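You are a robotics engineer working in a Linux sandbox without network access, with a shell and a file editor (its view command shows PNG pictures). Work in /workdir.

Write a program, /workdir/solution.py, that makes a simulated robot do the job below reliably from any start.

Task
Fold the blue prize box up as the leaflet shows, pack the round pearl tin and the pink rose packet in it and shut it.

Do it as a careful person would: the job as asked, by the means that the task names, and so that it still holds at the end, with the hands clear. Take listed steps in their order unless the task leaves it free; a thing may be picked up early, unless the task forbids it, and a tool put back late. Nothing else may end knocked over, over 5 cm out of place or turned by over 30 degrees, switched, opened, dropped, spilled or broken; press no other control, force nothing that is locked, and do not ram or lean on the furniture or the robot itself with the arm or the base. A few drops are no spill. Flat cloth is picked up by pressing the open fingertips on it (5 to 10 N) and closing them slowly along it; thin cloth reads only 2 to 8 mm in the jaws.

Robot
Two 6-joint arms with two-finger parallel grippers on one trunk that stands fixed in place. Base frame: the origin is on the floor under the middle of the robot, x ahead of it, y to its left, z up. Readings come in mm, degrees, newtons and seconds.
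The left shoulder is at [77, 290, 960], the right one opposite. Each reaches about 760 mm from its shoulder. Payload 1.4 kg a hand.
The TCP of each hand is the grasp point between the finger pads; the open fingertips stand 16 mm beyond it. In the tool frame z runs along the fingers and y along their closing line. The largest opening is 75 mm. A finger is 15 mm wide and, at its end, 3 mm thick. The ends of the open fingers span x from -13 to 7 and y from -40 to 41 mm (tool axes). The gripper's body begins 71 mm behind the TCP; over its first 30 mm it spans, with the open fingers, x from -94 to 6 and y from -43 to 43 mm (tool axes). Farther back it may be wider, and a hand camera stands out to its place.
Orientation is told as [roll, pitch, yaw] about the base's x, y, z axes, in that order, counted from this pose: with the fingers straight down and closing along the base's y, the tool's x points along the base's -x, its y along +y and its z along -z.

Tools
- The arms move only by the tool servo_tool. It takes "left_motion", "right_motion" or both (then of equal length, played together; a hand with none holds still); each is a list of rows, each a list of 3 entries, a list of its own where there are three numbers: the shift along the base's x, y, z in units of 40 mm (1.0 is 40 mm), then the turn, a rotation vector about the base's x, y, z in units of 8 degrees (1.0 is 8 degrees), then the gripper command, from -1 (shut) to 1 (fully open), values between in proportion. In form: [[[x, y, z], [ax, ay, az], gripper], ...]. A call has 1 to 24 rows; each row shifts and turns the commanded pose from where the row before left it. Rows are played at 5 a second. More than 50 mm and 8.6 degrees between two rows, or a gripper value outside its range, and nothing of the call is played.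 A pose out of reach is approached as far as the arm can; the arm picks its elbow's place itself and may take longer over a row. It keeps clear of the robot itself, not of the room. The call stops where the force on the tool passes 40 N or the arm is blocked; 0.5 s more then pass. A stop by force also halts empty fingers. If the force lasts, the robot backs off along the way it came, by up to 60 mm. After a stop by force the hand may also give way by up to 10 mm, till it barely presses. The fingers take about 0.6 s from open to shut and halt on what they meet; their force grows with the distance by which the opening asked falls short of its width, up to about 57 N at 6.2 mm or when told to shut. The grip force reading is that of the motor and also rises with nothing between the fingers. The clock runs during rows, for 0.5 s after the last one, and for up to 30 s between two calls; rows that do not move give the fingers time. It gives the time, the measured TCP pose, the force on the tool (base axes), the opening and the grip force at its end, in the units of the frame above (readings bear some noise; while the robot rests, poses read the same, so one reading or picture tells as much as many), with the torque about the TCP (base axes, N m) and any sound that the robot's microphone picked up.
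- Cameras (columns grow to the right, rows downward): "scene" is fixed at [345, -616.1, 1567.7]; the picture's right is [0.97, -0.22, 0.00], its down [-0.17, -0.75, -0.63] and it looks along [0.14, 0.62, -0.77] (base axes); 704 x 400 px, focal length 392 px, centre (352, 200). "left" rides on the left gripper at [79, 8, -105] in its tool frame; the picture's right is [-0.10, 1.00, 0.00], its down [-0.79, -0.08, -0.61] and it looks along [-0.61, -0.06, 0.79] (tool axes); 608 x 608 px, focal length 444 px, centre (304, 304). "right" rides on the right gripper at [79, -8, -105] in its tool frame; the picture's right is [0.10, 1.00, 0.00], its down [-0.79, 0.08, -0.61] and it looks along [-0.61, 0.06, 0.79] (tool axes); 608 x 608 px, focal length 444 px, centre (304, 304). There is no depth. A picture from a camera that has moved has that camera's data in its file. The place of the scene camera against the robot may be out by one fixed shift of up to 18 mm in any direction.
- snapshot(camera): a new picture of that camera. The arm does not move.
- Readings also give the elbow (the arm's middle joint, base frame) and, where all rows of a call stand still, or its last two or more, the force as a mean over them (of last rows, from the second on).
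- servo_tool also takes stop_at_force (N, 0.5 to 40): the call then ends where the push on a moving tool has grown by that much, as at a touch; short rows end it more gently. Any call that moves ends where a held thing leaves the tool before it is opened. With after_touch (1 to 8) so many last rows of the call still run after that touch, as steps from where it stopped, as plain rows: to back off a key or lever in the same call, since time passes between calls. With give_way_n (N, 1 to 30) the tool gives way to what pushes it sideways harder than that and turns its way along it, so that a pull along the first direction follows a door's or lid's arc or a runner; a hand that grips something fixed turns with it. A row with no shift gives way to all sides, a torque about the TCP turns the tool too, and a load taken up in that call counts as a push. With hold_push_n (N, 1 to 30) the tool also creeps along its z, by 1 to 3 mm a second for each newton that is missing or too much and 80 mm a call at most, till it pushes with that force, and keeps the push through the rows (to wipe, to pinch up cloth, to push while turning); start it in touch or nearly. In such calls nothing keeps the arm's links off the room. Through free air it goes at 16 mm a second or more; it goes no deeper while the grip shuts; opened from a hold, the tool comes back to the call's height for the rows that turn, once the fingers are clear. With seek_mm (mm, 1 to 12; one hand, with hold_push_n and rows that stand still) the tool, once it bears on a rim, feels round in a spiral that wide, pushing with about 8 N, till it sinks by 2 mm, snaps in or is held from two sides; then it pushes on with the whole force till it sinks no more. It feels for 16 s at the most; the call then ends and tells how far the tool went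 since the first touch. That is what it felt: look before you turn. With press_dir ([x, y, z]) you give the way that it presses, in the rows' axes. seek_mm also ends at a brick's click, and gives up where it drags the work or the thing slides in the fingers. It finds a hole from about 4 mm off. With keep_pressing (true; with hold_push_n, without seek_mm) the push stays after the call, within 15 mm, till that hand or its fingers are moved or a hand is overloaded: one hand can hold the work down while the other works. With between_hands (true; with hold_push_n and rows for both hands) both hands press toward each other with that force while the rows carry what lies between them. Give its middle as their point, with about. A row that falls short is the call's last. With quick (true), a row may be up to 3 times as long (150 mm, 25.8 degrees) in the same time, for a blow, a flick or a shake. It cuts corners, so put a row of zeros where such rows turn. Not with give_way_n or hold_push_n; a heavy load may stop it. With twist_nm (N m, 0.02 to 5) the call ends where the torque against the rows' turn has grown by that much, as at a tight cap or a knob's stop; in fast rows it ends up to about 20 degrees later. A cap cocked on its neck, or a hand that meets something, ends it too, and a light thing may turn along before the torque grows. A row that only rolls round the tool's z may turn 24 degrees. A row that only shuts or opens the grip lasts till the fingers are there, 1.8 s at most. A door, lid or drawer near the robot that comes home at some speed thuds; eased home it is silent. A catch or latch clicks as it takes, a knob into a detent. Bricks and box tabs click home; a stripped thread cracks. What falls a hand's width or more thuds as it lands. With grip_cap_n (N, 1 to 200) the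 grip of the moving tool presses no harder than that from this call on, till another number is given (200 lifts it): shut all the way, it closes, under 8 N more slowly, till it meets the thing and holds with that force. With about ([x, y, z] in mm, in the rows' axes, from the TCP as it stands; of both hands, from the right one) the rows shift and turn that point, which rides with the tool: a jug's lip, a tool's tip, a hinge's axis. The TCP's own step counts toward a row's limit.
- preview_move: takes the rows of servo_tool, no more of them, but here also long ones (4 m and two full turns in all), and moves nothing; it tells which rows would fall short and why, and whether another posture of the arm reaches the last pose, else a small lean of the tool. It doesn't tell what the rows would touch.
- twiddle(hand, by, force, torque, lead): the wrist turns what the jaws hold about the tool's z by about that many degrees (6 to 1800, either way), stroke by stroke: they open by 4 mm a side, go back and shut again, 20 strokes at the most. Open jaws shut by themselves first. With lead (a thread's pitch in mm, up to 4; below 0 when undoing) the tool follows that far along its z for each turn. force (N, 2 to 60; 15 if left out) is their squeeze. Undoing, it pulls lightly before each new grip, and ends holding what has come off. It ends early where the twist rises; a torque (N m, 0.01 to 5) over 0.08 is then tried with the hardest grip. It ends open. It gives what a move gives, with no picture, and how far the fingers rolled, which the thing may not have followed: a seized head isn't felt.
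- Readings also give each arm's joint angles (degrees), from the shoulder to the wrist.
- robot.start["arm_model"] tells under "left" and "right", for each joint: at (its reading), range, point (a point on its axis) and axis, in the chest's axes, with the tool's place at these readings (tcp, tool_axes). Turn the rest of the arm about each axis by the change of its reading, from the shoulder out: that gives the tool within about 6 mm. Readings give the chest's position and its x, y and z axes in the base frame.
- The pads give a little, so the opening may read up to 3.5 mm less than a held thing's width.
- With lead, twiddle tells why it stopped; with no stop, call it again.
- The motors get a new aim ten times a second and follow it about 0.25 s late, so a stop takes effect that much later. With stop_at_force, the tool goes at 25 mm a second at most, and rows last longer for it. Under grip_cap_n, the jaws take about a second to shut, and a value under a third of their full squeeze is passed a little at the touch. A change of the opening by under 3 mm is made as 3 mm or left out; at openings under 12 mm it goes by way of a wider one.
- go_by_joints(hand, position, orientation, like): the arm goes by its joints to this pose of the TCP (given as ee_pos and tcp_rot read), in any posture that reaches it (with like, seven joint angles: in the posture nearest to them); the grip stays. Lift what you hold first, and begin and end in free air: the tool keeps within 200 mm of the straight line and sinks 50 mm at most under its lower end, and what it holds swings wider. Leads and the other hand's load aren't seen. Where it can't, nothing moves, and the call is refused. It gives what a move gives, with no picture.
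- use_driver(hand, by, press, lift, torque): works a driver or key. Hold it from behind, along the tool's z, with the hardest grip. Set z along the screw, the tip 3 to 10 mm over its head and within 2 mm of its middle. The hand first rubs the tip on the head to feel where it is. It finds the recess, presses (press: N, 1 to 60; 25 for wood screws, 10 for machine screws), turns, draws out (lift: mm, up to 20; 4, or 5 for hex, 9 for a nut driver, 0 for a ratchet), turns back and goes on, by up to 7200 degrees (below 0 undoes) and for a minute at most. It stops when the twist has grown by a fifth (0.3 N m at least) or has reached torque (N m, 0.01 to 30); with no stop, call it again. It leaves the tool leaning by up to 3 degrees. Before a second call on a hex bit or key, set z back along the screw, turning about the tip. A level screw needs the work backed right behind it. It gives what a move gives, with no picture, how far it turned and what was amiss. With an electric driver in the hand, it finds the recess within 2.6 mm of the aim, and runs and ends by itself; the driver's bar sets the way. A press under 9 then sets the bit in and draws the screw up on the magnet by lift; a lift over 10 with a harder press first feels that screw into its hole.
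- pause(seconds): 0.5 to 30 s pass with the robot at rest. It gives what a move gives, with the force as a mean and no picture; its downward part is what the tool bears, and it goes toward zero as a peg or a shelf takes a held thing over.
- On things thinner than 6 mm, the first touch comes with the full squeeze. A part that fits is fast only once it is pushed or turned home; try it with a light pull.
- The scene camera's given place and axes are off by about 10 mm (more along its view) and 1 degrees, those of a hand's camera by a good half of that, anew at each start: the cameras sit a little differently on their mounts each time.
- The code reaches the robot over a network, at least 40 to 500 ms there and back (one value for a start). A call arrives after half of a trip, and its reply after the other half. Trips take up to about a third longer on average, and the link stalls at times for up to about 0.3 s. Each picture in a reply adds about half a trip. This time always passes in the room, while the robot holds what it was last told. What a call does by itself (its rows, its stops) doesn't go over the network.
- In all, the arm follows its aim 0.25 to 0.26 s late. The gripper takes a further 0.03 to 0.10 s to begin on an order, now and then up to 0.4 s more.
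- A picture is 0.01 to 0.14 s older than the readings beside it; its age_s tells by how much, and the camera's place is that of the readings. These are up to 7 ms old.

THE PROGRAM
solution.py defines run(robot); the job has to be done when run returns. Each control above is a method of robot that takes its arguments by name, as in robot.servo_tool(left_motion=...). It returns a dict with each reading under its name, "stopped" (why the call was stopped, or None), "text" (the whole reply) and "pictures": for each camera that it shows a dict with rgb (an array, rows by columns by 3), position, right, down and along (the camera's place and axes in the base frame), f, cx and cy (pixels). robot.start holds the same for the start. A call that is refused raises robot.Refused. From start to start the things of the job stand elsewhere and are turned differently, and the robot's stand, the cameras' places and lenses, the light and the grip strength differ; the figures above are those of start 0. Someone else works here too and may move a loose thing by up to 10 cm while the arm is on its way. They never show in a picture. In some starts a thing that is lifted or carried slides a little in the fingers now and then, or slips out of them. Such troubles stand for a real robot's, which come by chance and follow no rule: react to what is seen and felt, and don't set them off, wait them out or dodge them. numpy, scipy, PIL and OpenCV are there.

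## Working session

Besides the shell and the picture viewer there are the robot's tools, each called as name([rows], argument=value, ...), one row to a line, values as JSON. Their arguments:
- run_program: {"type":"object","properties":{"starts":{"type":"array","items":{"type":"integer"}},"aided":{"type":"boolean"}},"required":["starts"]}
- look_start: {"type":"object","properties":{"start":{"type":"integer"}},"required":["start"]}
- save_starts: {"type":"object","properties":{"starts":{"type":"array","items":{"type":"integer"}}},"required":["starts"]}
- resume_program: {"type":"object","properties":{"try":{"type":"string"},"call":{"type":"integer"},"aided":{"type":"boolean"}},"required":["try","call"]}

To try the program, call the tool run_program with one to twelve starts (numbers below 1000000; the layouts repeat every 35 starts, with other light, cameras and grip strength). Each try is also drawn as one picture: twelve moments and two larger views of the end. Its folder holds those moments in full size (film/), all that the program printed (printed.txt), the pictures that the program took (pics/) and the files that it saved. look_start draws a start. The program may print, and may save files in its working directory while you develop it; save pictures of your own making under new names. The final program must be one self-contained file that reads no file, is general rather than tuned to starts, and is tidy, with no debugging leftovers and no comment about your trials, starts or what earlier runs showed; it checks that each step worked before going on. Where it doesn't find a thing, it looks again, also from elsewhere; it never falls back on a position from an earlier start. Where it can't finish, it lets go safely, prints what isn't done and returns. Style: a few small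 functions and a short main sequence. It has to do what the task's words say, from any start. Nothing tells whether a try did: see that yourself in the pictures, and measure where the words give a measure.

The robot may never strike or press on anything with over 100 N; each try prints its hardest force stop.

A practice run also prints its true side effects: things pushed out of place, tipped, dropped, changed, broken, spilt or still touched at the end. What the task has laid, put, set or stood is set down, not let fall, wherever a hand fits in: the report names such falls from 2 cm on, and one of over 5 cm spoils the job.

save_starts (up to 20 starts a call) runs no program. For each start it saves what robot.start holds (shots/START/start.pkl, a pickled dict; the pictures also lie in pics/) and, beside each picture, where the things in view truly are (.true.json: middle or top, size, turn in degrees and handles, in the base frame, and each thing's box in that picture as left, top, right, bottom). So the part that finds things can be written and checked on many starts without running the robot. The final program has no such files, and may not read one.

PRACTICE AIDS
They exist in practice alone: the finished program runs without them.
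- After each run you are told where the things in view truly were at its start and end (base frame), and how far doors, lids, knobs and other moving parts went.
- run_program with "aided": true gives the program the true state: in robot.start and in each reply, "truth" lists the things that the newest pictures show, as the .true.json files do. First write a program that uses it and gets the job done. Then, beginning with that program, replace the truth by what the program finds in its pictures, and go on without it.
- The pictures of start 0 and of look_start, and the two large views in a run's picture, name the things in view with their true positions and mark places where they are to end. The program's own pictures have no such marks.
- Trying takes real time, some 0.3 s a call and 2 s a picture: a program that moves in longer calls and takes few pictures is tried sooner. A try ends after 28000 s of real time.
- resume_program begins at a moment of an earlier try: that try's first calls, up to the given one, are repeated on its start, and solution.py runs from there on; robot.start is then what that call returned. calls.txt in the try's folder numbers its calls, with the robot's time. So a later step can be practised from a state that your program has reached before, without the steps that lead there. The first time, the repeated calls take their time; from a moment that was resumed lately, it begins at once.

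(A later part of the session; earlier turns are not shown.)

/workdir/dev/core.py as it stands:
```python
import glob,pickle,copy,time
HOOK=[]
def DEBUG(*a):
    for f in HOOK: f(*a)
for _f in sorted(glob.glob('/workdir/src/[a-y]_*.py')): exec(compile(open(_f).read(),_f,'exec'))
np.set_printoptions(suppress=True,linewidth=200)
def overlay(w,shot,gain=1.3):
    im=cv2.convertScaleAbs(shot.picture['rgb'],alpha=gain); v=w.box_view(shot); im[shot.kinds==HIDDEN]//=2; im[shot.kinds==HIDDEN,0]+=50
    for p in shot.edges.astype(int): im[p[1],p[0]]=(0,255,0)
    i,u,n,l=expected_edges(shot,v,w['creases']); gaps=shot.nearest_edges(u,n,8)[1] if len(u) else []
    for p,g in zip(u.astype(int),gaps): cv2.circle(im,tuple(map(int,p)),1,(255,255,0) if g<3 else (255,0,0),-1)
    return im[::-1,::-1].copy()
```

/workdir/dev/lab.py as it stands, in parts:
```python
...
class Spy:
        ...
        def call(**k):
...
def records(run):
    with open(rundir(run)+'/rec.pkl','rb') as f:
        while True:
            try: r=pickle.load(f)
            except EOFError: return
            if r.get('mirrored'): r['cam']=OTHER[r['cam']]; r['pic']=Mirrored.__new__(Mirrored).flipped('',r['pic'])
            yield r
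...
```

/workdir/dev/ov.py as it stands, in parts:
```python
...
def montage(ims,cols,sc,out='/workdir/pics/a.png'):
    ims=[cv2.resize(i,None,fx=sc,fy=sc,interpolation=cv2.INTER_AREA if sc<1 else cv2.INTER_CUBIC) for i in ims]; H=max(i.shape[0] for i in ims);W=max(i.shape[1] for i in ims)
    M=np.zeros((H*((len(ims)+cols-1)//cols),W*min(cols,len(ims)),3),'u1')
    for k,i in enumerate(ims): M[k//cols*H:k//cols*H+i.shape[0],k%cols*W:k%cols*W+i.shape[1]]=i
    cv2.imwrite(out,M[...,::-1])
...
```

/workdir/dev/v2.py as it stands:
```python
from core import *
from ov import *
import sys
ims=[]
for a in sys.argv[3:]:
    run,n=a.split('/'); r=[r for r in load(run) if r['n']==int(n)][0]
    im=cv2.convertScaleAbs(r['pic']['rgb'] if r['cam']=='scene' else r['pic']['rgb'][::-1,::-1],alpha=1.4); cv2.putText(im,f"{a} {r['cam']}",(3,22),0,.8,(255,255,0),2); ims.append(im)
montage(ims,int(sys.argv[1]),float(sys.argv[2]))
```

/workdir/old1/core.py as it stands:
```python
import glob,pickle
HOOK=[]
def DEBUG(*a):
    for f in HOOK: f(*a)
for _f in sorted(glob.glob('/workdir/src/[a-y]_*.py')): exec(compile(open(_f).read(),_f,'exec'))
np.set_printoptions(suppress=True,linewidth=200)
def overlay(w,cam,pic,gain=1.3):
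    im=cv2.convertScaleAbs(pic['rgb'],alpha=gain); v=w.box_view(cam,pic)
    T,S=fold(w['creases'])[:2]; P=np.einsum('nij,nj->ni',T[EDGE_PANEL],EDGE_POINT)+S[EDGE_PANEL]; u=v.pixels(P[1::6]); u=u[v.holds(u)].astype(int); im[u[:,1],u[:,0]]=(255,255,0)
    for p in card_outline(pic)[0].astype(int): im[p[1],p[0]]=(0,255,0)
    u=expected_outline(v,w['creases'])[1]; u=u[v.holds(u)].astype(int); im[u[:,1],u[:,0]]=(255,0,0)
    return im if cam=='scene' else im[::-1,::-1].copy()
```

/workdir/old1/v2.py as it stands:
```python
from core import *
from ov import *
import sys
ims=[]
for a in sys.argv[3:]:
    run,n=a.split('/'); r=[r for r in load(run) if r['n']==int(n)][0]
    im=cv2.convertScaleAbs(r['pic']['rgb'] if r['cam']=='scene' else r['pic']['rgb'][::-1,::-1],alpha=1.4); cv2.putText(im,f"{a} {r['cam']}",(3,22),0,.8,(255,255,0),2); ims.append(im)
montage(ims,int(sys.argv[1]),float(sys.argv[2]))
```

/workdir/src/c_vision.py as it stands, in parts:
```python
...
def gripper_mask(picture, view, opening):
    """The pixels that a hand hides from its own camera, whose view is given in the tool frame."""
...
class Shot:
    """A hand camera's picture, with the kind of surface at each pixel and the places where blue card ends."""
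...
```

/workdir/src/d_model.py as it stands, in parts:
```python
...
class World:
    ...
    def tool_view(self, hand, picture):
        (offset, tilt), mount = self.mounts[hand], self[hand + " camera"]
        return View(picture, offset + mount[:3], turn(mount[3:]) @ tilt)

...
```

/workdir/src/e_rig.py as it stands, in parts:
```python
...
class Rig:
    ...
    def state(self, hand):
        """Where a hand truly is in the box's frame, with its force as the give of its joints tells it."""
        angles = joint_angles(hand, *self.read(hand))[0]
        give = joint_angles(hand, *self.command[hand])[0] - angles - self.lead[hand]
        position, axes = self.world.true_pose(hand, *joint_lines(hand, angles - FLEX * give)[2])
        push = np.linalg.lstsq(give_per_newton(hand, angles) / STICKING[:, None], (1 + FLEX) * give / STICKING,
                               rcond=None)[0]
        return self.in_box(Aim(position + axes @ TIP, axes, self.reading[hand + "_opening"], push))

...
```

```bash
cd /workdir; V='^ glance\|^ *?' bash dev/L 070_start5; bash dev/L 074_start5 364,384
```

```text
#### runs/070_start5
look 12 0.99 (320,-24,-7) e(3,-9,-2.6)
look 15 0.97 (322,-26,-7) e(5,-11,-2.5)
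look 18 0.99 (319,-25,-6) e(2,-10,-2.4)
gift 18 tin 0.82 (361,249,0) e(17,-15,54)
gift 18 packet 0.92 (525,-371,-43) e(-11,-22,-1)
== 19 putting the pearl tin aside t=31  plan 4s l lean(-0,-0) yaw 37 o75
gift 22 tin 0.86 (361,255,0) e(17,-9,54)
look 28 0.98 (320,-27,-6) e(3,-12,-2.3)
gift 28 tin 0.52 (573,207,0) e(239,-97,53)
gift 31 tin 0.83 (355,290,0) e(21,-14,53)
== 31 moving the box t=60  plan 5s l lean(-0,20) yaw -90 o0 r lean(-0,-20) yaw 58 o0
look 39 0.98 (389,8,-2) e(4,-15,-2.2)
table 194 [-492 432] 560
== 39 far side t=77  plan 7s l lean(-9,10) yaw -92 o74 r lean(-0,-30) yaw 27 o0
look 55 0.94 (388,8,-2) e(4,-14,-2.0)
== 55 far side t=102  plan 7s r lean(-9,-10) yaw 92 o74 l lean(-0,30) yaw -0 o0
look 71 0.94 (387,6,-2) e(3,-16,-2.0)
== 71 far side t=129  plan 7s r lean(-9,-10) yaw 92 o74 l lean(-0,30) yaw -0 o0
look 93 0.94 (386,8,-3) e(3,-15,-1.7) FS=13
== 93 near side t=168  plan 8s r lean(4,-30) yaw 88 o73 l lean(-0,20) yaw -122 o0
look 114 0.92 (388,8,-3) e(3,-16,-2.5) FS=16 NS=10
== 114 far side t=207  plan 10s r lean(2,-30) yaw 89 o72 l lean(-0,20) yaw 58 o0
look 135 0.92 (388,7,-3) e(3,-16,-1.8) FS=80
== 135 near side t=251  plan 12s r lean(-8,-30) yaw 95 o74 l lean(-0,20) yaw -0 o0
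look 154 0.90 (388,7,-3) e(3,-16,-2.7) NS=15
== 154 near side t=290  plan 13s r lean(-7,-30) yaw 94 o72 l lean(-0,20) yaw -0 o0
look 172 0.73 (388,7,-2) e(2,-15,-2.4) NS=80
== 172 far front ear t=329  plan 3s l lean(-0,15) yaw 59 o0 r lean(7,-30) yaw 85 o40
look 188 0.93 (381,6,-2) e(3,-16,-2.4) FFE=88/87
== 188 near front ear t=364  plan 2s l lean(-0,15) yaw 29 o0 r lean(-7,-30) yaw 95 o40
look 202 0.90 (376,7,-2) e(2,-16,-2.4) NFE=90/90
== 202 far back ear t=394  plan 1s r lean(-0,-15) yaw -59 o0 l lean(7,30) yaw -85 o40
look 218 0.94 (372,8,-3) e(3,-15,-2.7) FBE=87/87
== 218 near back ear t=427  plan 2s r lean(15,-14) yaw 4 o0 l lean(-8,20) yaw -93 o40
look 233 0.85 (370,8,-2) e(3,-16,-2.1) NBE=90/90
== 233 front t=457  plan 5s l lean(-20,28) yaw 10 o0 r lean(6,-40) yaw 83 o40
 ! 256 ['heard: click, click']
look 260 0.94 (358,6,-4) e(2,-14,-2.6) front=90/90 rim=66/81 inner=106/98 FS=91 FFE=90/90 NS=90
== 260 moving the box t=504  plan 1s l lean(-15,-0) yaw -0 o45
look 268 0.93 (387,82,-1) e(5,-15,-1.9) rim=63/80 inner=111/99
== 268 far wing t=524  plan 2s l lean(-35,-0) yaw -0 o45 r lean(-0,-20) yaw 90 o0
look 279 0.92 (388,84,-2) e(5,-15,-2.6) rim=65/80 inner=118/99 FW=11/10
== 279 near wing t=555  plan 2s l lean(-5,-0) yaw -0 o45 r lean(-0,-20) yaw 90 o0
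look 290 0.89 (389,85,-2) e(4,-15,-2.0) rim=64/80 inner=121/99 NW=14/10
== 290 far wing t=587  plan 8s r lean(8,-20) yaw -93 o73 l lean(-15,19) yaw -147 o0
look 313 0.92 (390,84,-2) e(5,-16,-2.1) rim=65/80 inner=125/99 FFE=85/90 FW=84/82
== 313 far wing t=635  plan 10s r lean(0,-20) yaw 0 o0 l lean(-0,30) yaw -153 o0
look 331 0.91 (390,84,-2) e(4,-15,-2.0) rim=66/80 inner=124/99 FFE=84/90 FW=85/82
== 331 near wing t=668  plan 9s r lean(-8,-30) yaw -85 o73 l lean(-0,20) yaw -0 o0
look 342 0.89 (390,84,-2) e(4,-15,-2.0) rim=66/80 inner=123/99 FFE=84/90 NFE=85/90 NW=14/10
== 342 near wing t=695  plan 8s r lean(-8,-30) yaw -85 o73 l lean(-0,20) yaw -0 o0
look 353 0.87 (390,84,-2) e(4,-15,-2.0) rim=67/80 inner=123/99 FFE=84/90 NFE=84/90 NW=14/10
== 353 near wing t=722  plan 10s r lean(-8,-30) yaw -85 o72 l lean(-0,20) yaw -0 o0
look 364 0.87 (390,84,-2) e(4,-15,-2.0) rim=68/80 inner=122/99 FFE=83/90 NFE=83/90 NW=14/10
== 364 near wing t=749  plan 10s r lean(-8,-30) yaw -85 o72 l lean(-0,20) yaw -0 o0
look 375 0.88 (390,84,-2) e(4,-14,-2.0) rim=68/80 inner=122/99 FFE=83/90 NFE=83/90 NW=14/10
FAILED near wing did not come off
375 front=90 rim=80 inner=99 FS=90 FFE=90 FBE=86 FW=82 NS=89 NFE=90 NBE=89 NW=10 x=386 y=98
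real 1323 s
#### runs/074_start5
look 364 0.89 (389,83,-1) e(4,-16,-2.1) FW=86/82 NW=17/15
== 364 near wing t=730  plan 6s r lean(-7,-30) yaw -85 o75 l lean(-0,20) yaw -0 o0
 glance 369 0.94 1947 (-0.8,0.8,0.0) (-0.5,0.6,0.1)
370 . 3 m(3,7,1) r(-90,-212,7) l(-5,-166,5)
371 . 4 m(1,7,1) r(-86,-212,18) l(-4,-166,5) NW=31
372 . 5 m(3,7,3) r(-81,-212,23) l(-4,-166,5) NW=43
373 . 6 m(4,6,3) r(-91,-211,27) l(-4,-166,5) NW=58
374 . 6 m(3,7,2) r(-89,-211,27) l(-3,-166,5) NW=60
375 . 7 m(-2,4,0) r(-77,-209,32) l(-3,-166,5) NW=85
376 . 8 m(2,4,0) r(-72,-209,32) l(-3,-166,5) NW=93
377 . 9 m(2,3,-1) r(-63,-208,31) l(-4,-166,5) NW=111
378 . 10 m(-1,3,-0) r(-54,-208,25) l(-3,-167,5) NW=133
379 . 11 m(-1,1,-1) r(-48,-206,19) l(-4,-167,5) NW=150
381 . 12 m(-2,2,-0) r(-47,-207,19) l(-4,-167,5)
382 . 16 m(3,3,-1) r(-79,-208,86) l(-2,-169,87) NW=89
== 384 RESYNC right [-0. 0.7 -2. ] t=777 
```

```bash
cd /workdir; bash dev/L 070_start5 295,331 | cut -c1-110; grep -n 'wing' runs/070_start15/log.txt runs/070_start22/log.txt
```

```text
#### runs/070_start5
 glance 295 0.96 1246 (-1.2,0.6,0.2) (-1.3,0.5,0.3)
296 . 3 m(1,3,3) r(88,-208,4) l(0,-168,4)
297 . 4 m(4,3,-2) r(84,-208,20) l(-0,-168,4) FW=38
298 . 5 m(1,4,3) r(86,-209,23) l(-0,-168,4) FW=47
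299 . 6 m(3,4,2) r(82,-209,29) l(-0,-169,4) FW=67
300 . 7 m(4,4,3) r(75,-209,32) l(-0,-168,4) FW=84
301 . 8 m(0,3,0) r(68,-208,32) l(-0,-169,4) FW=95
302 . 9 m(-6,3,-1) r(66,-208,31) l(-0,-169,4) FW=99
303 . 9 m(-3,3,-1) r(62,-208,31) l(-0,-168,4) FW=105
304 . 10 m(-5,2,-2) r(57,-207,28) l(-0,-169,4) FW=116
305 . 10 m(-0,2,-0) r(53,-207,26) l(-1,-169,4) FW=125
306 . 11 m(-1,0,-2) r(47,-205,21) l(-1,-169,4) FW=138
308 . 12 m(0,0,-2) r(46,-205,21) l(-1,-169,4)
309 . 16 m(3,5,-0) r(71,-210,85) l(-1,-174,87) FW=82
look 313 0.92 (390,84,-2) e(5,-16,-2.1) rim=65/80 inner=125/99 FFE=85/90 FW=84/82
== 313 far wing t=635  ? right: row 9, 10, 11, 12, 13 (row 9: the other arm
 ? right: row 9, 10, 11, 12, 13, 14 (row 9: the other arm
 ? right: row 9, 10, 11, 12, 13 (row 9: the other arm
 plan 10s r lean(0,-20) yaw 0 o0 l lean(-0,30) yaw -153 o0
 glance 320 0.89 2130 (-0.8,0.3,0.1) (-0.9,0.5,0.2)
321 . 3 m(0,2,-1) r(96,-207,31) l(9,-171,5) FW=86
322 . 4 m(25,3,1) r(62,-207,30) l(10,-170,5) FW=129
323 . 5 m(18,2,-1) r(61,-207,30) l(9,-171,5)
324 . 6 m(12,3,-5) r(60,-208,29) l(8,-171,5)
325 . 7 m(11,3,-7) r(56,-208,25) l(8,-171,5) FW=137
327 . 8 m(11,4,-7) r(56,-209,25) l(8,-171,5)
328 . 12 m(4,3,-0) r(90,-208,85) l(9,-173,85) FW=82
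look 331 0.91 (390,84,-2) e(4,-15,-2.0) rim=66/80 inner=124/99 FFE=84/90 FW=85/82
== 331 near wing t=668  plan 9s r lean(-8,-30) yaw -85 o73 l lean(-0,20) yaw -0 o0
runs/070_start15/log.txt:148:== 203 folding the far wing t=392
runs/070_start15/log.txt:153:== 214 folding the far wing t=428
runs/070_start15/log.txt:169:== 236 folding the near wing t=472
runs/070_start22/log.txt:197:== 265 folding the far wing t=518
runs/070_start22/log.txt:202:== 276 folding the near wing t=549
runs/070_start22/log.txt:207:== 287 folding the far wing t=580
runs/070_start22/log.txt:225:== 311 folding the near wing t=628
runs/070_start22/log.txt:236:== 328 folding the near wing t=663
```

```bash
cd /workdir; for s in 5 22 15 11; do echo "## $s"; grep -v '^ *?' runs/070_start$s/log.txt | awk '/^==/{h=$0} /^ plan/{p=$0;k=0} /\. [0-9]+ x/{k++; if(k<=2 && h~/side|wing/){ if(k==1) printf "\n%s |%s\n", h, p; printf "     %s", $0}}' | sed 's/ x([^)]*)//g; s/folding the //; s/ t=[0-9]*//; s/plan [0-9]*s//' | cut -c1-170; done
```

```text
## 5

== 39 far side |  l lean(-9,10) yaw -92 o74 r lean(-0,-30) yaw 27 o0
     46 . 3 m(-1,1,1) l(-101,29,6) r(99,-12,2)     47 . 4 m(-0,1,-1) l(-101,29,17) r(99,-12,1) FS=3 tilt=3
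== 55 far side |  r lean(-9,-10) yaw 92 o74 l lean(-0,30) yaw -0 o0
     62 . 3 m(-1,6,-0) r(-102,-36,7) l(102,16,5)     63 . 4 m(-1,7,3) r(-101,-37,13) l(102,16,5)
== 71 far side |  r lean(-9,-10) yaw 92 o74 l lean(-0,30) yaw -0 o0
     78 . 3 m(-1,7,-0) r(-101,-37,7) l(101,15,5)     79 . 4 m(-1,7,1) r(-100,-37,15) l(101,16,5) FS=2 tilt=2
== 93 near side |  r lean(4,-30) yaw 88 o73 l lean(-0,20) yaw -122 o0
     99 . 3 m(0,2,5) r(101,-32,-0) l(-106,16,3)     100 . 4 m(3,2,4) r(98,-32,10) l(-106,16,3) FS=27
== 114 far side |  r lean(2,-30) yaw 89 o72 l lean(-0,20) yaw 58 o0
     120 . 3 m(3,-1,0) r(98,-39,6) l(-1,22,6) FS=24     121 . 4 m(3,-1,-2) r(94,-39,21) l(-1,22,6) FS=45
== 135 near side |  r lean(-8,-30) yaw 95 o74 l lean(-0,20) yaw -0 o0
     140 . 3 m(8,9,2) r(-109,-49,7) l(-1,24,5)     141 . 4 m(-9,9,0) r(-100,-49,20) l(-3,25,4) NS=23
== 154 near side |  r lean(-7,-30) yaw 94 o72 l lean(-0,20) yaw -0 o0
     159 . 3 m(-2,3,2) r(-99,-43,7) l(-0,23,5)     160 . 4 m(-0,4,1) r(-98,-44,20) l(-2,24,4) NS=32
== 268 far wing |  l lean(-35,-0) yaw -0 o45 r lean(-0,-20) yaw 90 o0
     276 . 14 m(-1,1,-1) l(1,77,86) r(102,-219,85) FW=10 y=99
== 279 near wing |  l lean(-5,-0) yaw -0 o45 r lean(-0,-20) yaw 90 o0
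     287 . 14 m(-1,1,0) l(1,77,85) r(-110,-218,85) rim=80 NW=10 x=385
== 290 far wing |  r lean(8,-20) yaw -93 o73 l lean(-15,19) yaw -147 o0
     296 . 3 m(1,3,3) r(88,-208,4) l(0,-168,4)     297 . 4 m(4,3,-2) r(84,-208,20) l(-0,-168,4) FW=38
== 313 far wing |  r lean(0,-20) yaw 0 o0 l lean(-0,30) yaw -153 o0
     321 . 3 m(0,2,-1) r(96,-207,31) l(9,-171,5) FW=86     322 . 4 m(25,3,1) r(62,-207,30) l(10,-170,5) FW=129
== 331 near wing |  r lean(-8,-30) yaw -85 o73 l lean(-0,20) yaw -0 o0
     337 . 3 m(19,7,3) r(-108,-212,5) l(-3,-170,4)
== 342 near wing |  r lean(-8,-30) yaw -85 o73 l lean(-0,20) yaw -0 o0
     348 . 3 m(19,8,2) r(-108,-213,5) l(-2,-170,5)
== 353 near wing |  r lean(-8,-30) yaw -85 o72 l lean(-0,20) yaw -0 o0
     359 . 3 m(18,8,3) r(-107,-213,5) o 75.0 l(-3,-171,5)
== 364 near wing |  r lean(-8,-30) yaw -85 o72 l lean(-0,20) yaw -0 o0
     370 . 3 m(18,7,2) r(-107,-212,6) o 75.0 l(-3,-172,5)
## 22

== 37 far side |  r lean(-9,-10) yaw 92 o74 l lean(-0,30) yaw -0 o0
     43 . 3 m(0,1,-4) r(-103,-31,11) l(101,14,1)     44 . 4 m(-0,1,3) r(-103,-31,13) l(101,14,1)
== 52 far side |  r lean(-9,-10) yaw 92 o74 l lean(-0,30) yaw -0 o0
     58 . 3 m(-1,1,-4) r(-102,-31,11) l(101,12,0) NS=-0     59 . 4 m(-0,1,3) r(-101,-31,13) l(101,12,1)
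== 67 far side |  r lean(-9,-10) yaw 92 o74 l lean(-0,30) yaw -0 o0
     73 . 3 m(0,4,-4) r(-103,-34,11) l(99,14,0) x=397     74 . 4 m(-0,4,3) r(-102,-34,13) l(99,14,0)
== 88 near side |  l lean(3,20) yaw -89 o72 r lean(-0,-30) yaw 124 o0
     93 . 3 m(4,1,0) l(97,29,4) o 75.0 r(-103,-16,7) lid=-0 FS=20     94 . 4 m(1,1,5) l(96,29,9) r(-103,-16,7) FS=27
== 108 far side |  r lean(1,-30) yaw 90 o71 l lean(-0,20) yaw 58 o0
     114 . 3 m(2,-2,1) r(99,-38,7) l(-3,20,3) FS=24     115 . 4 m(2,-2,-0) r(96,-38,20) l(-3,21,3) FS=42
== 129 near side |  r lean(-8,-30) yaw 95 o74 l lean(-0,20) yaw -0 o0
     134 . 3 m(13,3,-0) r(-115,-43,8) l(-6,18,-1)     135 . 4 m(-14,-0,-3) r(-100,-40,23) l(-6,17,-0) NS=22
== 148 near side |  r lean(-8,-30) yaw 95 o73 l lean(-0,20) yaw -0 o0
     153 . 3 m(10,2,-0) r(-111,-42,8) l(-4,19,-0)     154 . 4 m(-8,1,2) r(-101,-41,19) l(-4,18,-0) NS=23
== 265 far wing |  l lean(-35,-0) yaw -0 o45 r lean(-0,-20) yaw 90 o0
     273 . 14 m(-2,-5,-3) l(2,83,88) r(105,-215,84) FW=10 x=404 y=78
== 276 near wing |  l lean(-5,-0) yaw -0 o45 r lean(-0,-20) yaw 90 o0
     284 . 14 m(3,-4,-1) l(-3,82,86) r(-106,-215,83) rim=81 NW=10 y=81
== 287 far wing |  r lean(9,-20) yaw -93 o73 l lean(-15,19) yaw -147 o0
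     293 . 3 m(-2,0,-3) r(91,-205,10) l(-4,-161,1)     294 . 4 m(0,0,-1) r(90,-205,18) l(-4,-161,1) FW=24
== 311 near wing |  r lean(-4,-30) yaw -88 o73 l lean(-0,20) yaw -0 o0
     317 . 3 m(10,1,-2) r(-99,-206,7) l(-8,-168,2)     318 . 4 m(-7,-1,-0) r(-92,-204,16) l(-9,-168,2) NW=21
== 328 near wing |  r lean(-2,-30) yaw -89 o71 l lean(-0,20) yaw -0 o0
     334 . 3 m(1,-2,-1) r(-90,-203,7) l(-8,-167,2) NW=19 x=402     335 . 4 m(0,-2,-1) r(-90,-203,17) l(-8,-168,3) NW=34
## 15

== 41 far side |  r lean(-9,-20) yaw 93 o74 l lean(-0,30) yaw -0 o0
     49 . 3 m(-4,6,4) r(-99,-36,3) l(101,14,3)     50 . 4 m(-1,7,3) r(-98,-37,13) l(101,14,3) FS=3 tilt=3
== 64 far side |  r lean(3,-30) yaw 88 o72 l lean(-0,20) yaw 58 o0
     70 . 3 m(0,-3,-2) r(101,-37,8) l(-1,22,6) FS=19     71 . 4 m(2,-2,-4) r(98,-38,22) l(-2,22,5) FS=39
== 84 near side |  r lean(-8,-20) yaw 93 o0 l lean(15,29) yaw -33 o0
     94 . 3 m(-4,-2,-2) r(-138,-38,-7) l(-2,19,4) NS=0     95 . 4 m(-1,0,1) r(-135,-40,5) l(-3,19,3) NS=14
== 203 far wing |  l lean(-35,-0) yaw -0 o45 r lean(-0,-20) yaw 90 o0
     211 . 14 m(1,1,1) l(-1,77,84) r(102,-216,84) FW=11 y=79
== 214 far wing |  r lean(9,-20) yaw -93 o73 l lean(-15,19) yaw -147 o0
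     220 . 3 m(2,-0,-0) r(87,-205,8) l(-3,-173,6)     221 . 4 m(1,-0,-2) r(86,-204,20) l(-3,-172,5) FW=32 x=397
== 236 near wing |  r lean(-11,-20) yaw -86 o74 l lean(-0,30) yaw -0 o0
     242 . 3 m(0,1,3) r(-89,-206,-4) l(-5,-174,5)     243 . 4 m(-2,2,1) r(-87,-207,9) o 74.5 l(-5,-175,6) NW=19
## 11

== 61 far side |  l lean(-9,10) yaw -92 o74 r lean(-0,-30) yaw -0 o0
     68 . 3 m(-1,-6,5) l(-102,36,2) r(101,-14,5) NS=-3     69 . 4 m(-0,-6,2) l(-101,36,13) r(101,-14,5) FS=2 NS=-0 tilt=3
== 83 far side |  l lean(3,30) yaw -88 o72 r lean(-0,-20) yaw -58 o0
     89 . 3 m(1,-1,-2) l(100,41,7) r(3,-22,6)     90 . 4 m(3,-2,-2) l(96,42,21) r(2,-22,6) FS=36
== 104 near side |  r lean(-15,-30) yaw 100 o74 l lean(-0,20) yaw -0 o0
     109 . 3 m(-1,1,1) r(-100,-41,2) l(-3,21,4) NS=-1     110 . 4 m(-0,2,3) r(-100,-42,14) l(-4,21,4) NS=15
== 222 far wing |  l lean(-35,-0) yaw -0 o45 r lean(-0,-20) yaw 90 o0
     230 . 14 m(-4,-1,-3) l(4,79,88) r(111,-217,87) FW=10 y=76
== 233 far wing |  r lean(8,-20) yaw -93 o73 l lean(-15,29) yaw -147 o0
     239 . 3 m(-4,3,-2) r(93,-208,9) l(2,-169,7)     240 . 4 m(2,3,0) r(91,-208,17) l(1,-168,7) FW=24
== 257 near wing |  r lean(-16,-20) yaw -84 o74 l lean(-0,30) yaw -0 o0
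     263 . 3 m(0,2,2) r(-89,-207,1) l(-3,-171,6)     264 . 4 m(-0,3,1) r(-88,-208,12) l(-3,-171,7) NW=16
```

```bash
cd /workdir/dev; cat ov.py | head -30; python v2.py 3 0.55 074_start5/449 074_start5/460 074_start5/471 074_start5/438 074_start5/456 074_start5/457; grep -n snapshot ../runs/074_start5/calls.txt | awk '{printf "%s ",$1}' | tail -c 600
```

```text
# usage: ov.py run|- cols scale mode(raw|ov|fit) n1 n2 ...
import sys
from core import *
def load(run):
    D=sorted(glob.glob('/workdir/runs/'+('' if run=='-' else run)+'*'))[-1]; rec=[]
    with open(D+'/rec.pkl','rb') as f:
        while True:
            try: rec.append(pickle.load(f))
            except EOFError: return rec
def world(r): w=World.__new__(World); w.__dict__=pickle.loads(pickle.dumps(r['world'])); return w
def montage(ims,cols,sc,out='/workdir/pics/a.png'):
    ims=[cv2.resize(i,None,fx=sc,fy=sc,interpolation=cv2.INTER_AREA if sc<1 else cv2.INTER_CUBIC) for i in ims]; H=max(i.shape[0] for i in ims);W=max(i.shape[1] for i in ims)
    M=np.zeros((H*((len(ims)+cols-1)//cols),W*min(cols,len(ims)),3),'u1')
    for k,i in enumerate(ims): M[k//cols*H:k//cols*H+i.shape[0],k%cols*W:k%cols*W+i.shape[1]]=i
    cv2.imwrite(out,M[...,::-1])
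if __name__=='__main__':
    rec=load(sys.argv[1]); ns=[int(a) for a in sys.argv[5:]]; ims=[]
    for r in rec:
        if ns and r['n'] not in ns: continue
        w=world(r)
        if sys.argv[4]=='fit': print(r['n'],w.see_box(r['cam'],r['pic']),w['creases'].round())
        im=overlay(w,r['cam'],r['pic']) if sys.argv[4]!='raw' else cv2.convertScaleAbs(r['pic']['rgb'] if r['cam']=='scene' else r['pic']['rgb'][::-1,::-1],alpha=1.4)
        cv2.putText(im,f"{r['n']} {r['cam']}",(3,22),0,.8,(255,255,0),2); ims.append(im)
    montage(ims,int(sys.argv[2]),float(sys.argv[3]))
344:344 346:346 347:347 352:352 353:353 357:357 358:358 363:363 364:364 368:368 369:369 385:385 386:386 389:389 394:394 395:395 398:398 399:399 413:413 414:414 417:417 418:418 431:431 432:432 434:434 435:435 438:438 443:443 445:445 446:446 449:449 454:454 456:456 457:457 460:460 465:465 467:467 468:468 471:471 476:476 478:478 479:479 483:483 484:484 498:498 499:499 501:501 502:502 504:504 505:505 508:508 512:512 513:513 517:517 518:518 532:532 533:533 535:535 536:536 538:538 539:539 542:542 546:546 547:547 551:551 552:552 566:566 567:567 570:570 574:574 575:575 579:579 580:580 594:594 595:595 
```

View /workdir/pics/a.png

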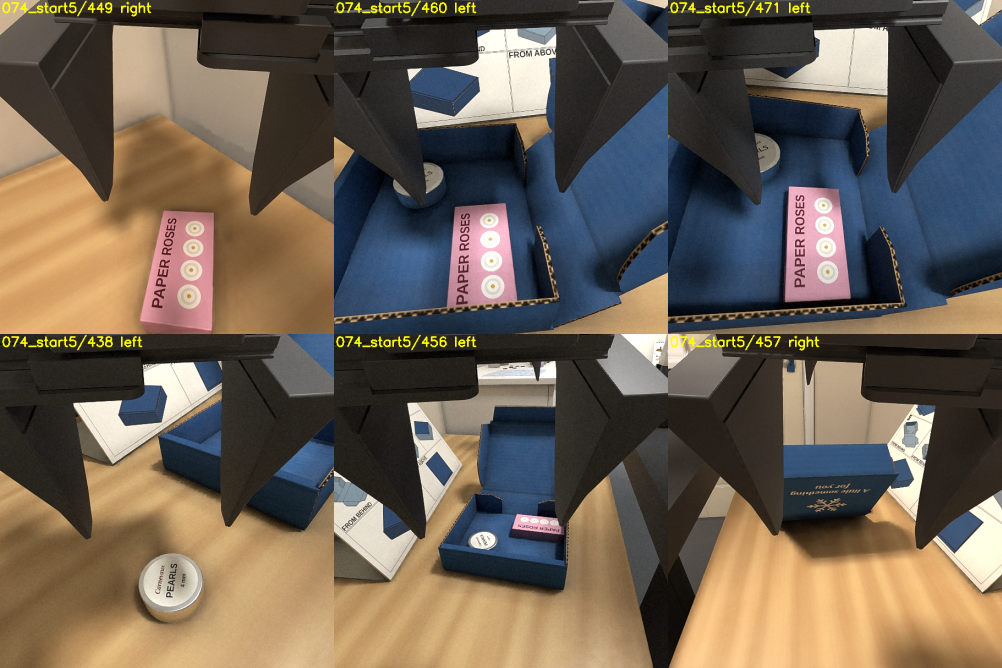

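```bash
cd /workdir/dev; cat > v8.py <<'EOF'
# v8.py cols scale run/call[:later call for the world]...
from lab import *
from ov import montage
import sys
ims=[];C={}
for a in sys.argv[3:]:
    run,n=a.split('/'); n,_,m=n.partition(':'); R=C.setdefault(run,list(records(run))); r=[r for r in R if r['n']==int(n)][0]
    q=[x for x in R if x['n']>=int(m or n)][0]['rig']; w=q['world']; h=r['cam']; w.__dict__.setdefault('locked',[])
    s=Shot(h,r['pic'],q['wood'][h],gripper_mask(r['pic'],w.tool_view(h,r['pic']),r['reading'][h+'_opening']))
    im=overlay(w,s); cv2.putText(im,f"{a} {h}",(3,22),0,.8,(255,255,0),2); ims.append(im)
montage(ims,int(sys.argv[1]),float(sys.argv[2]))
EOF
python v8.py 2 0.9 074_start5/431:438 074_start5/432:438 074_start5/512:517 074_start5/513:517
```

```text
(no output)
```

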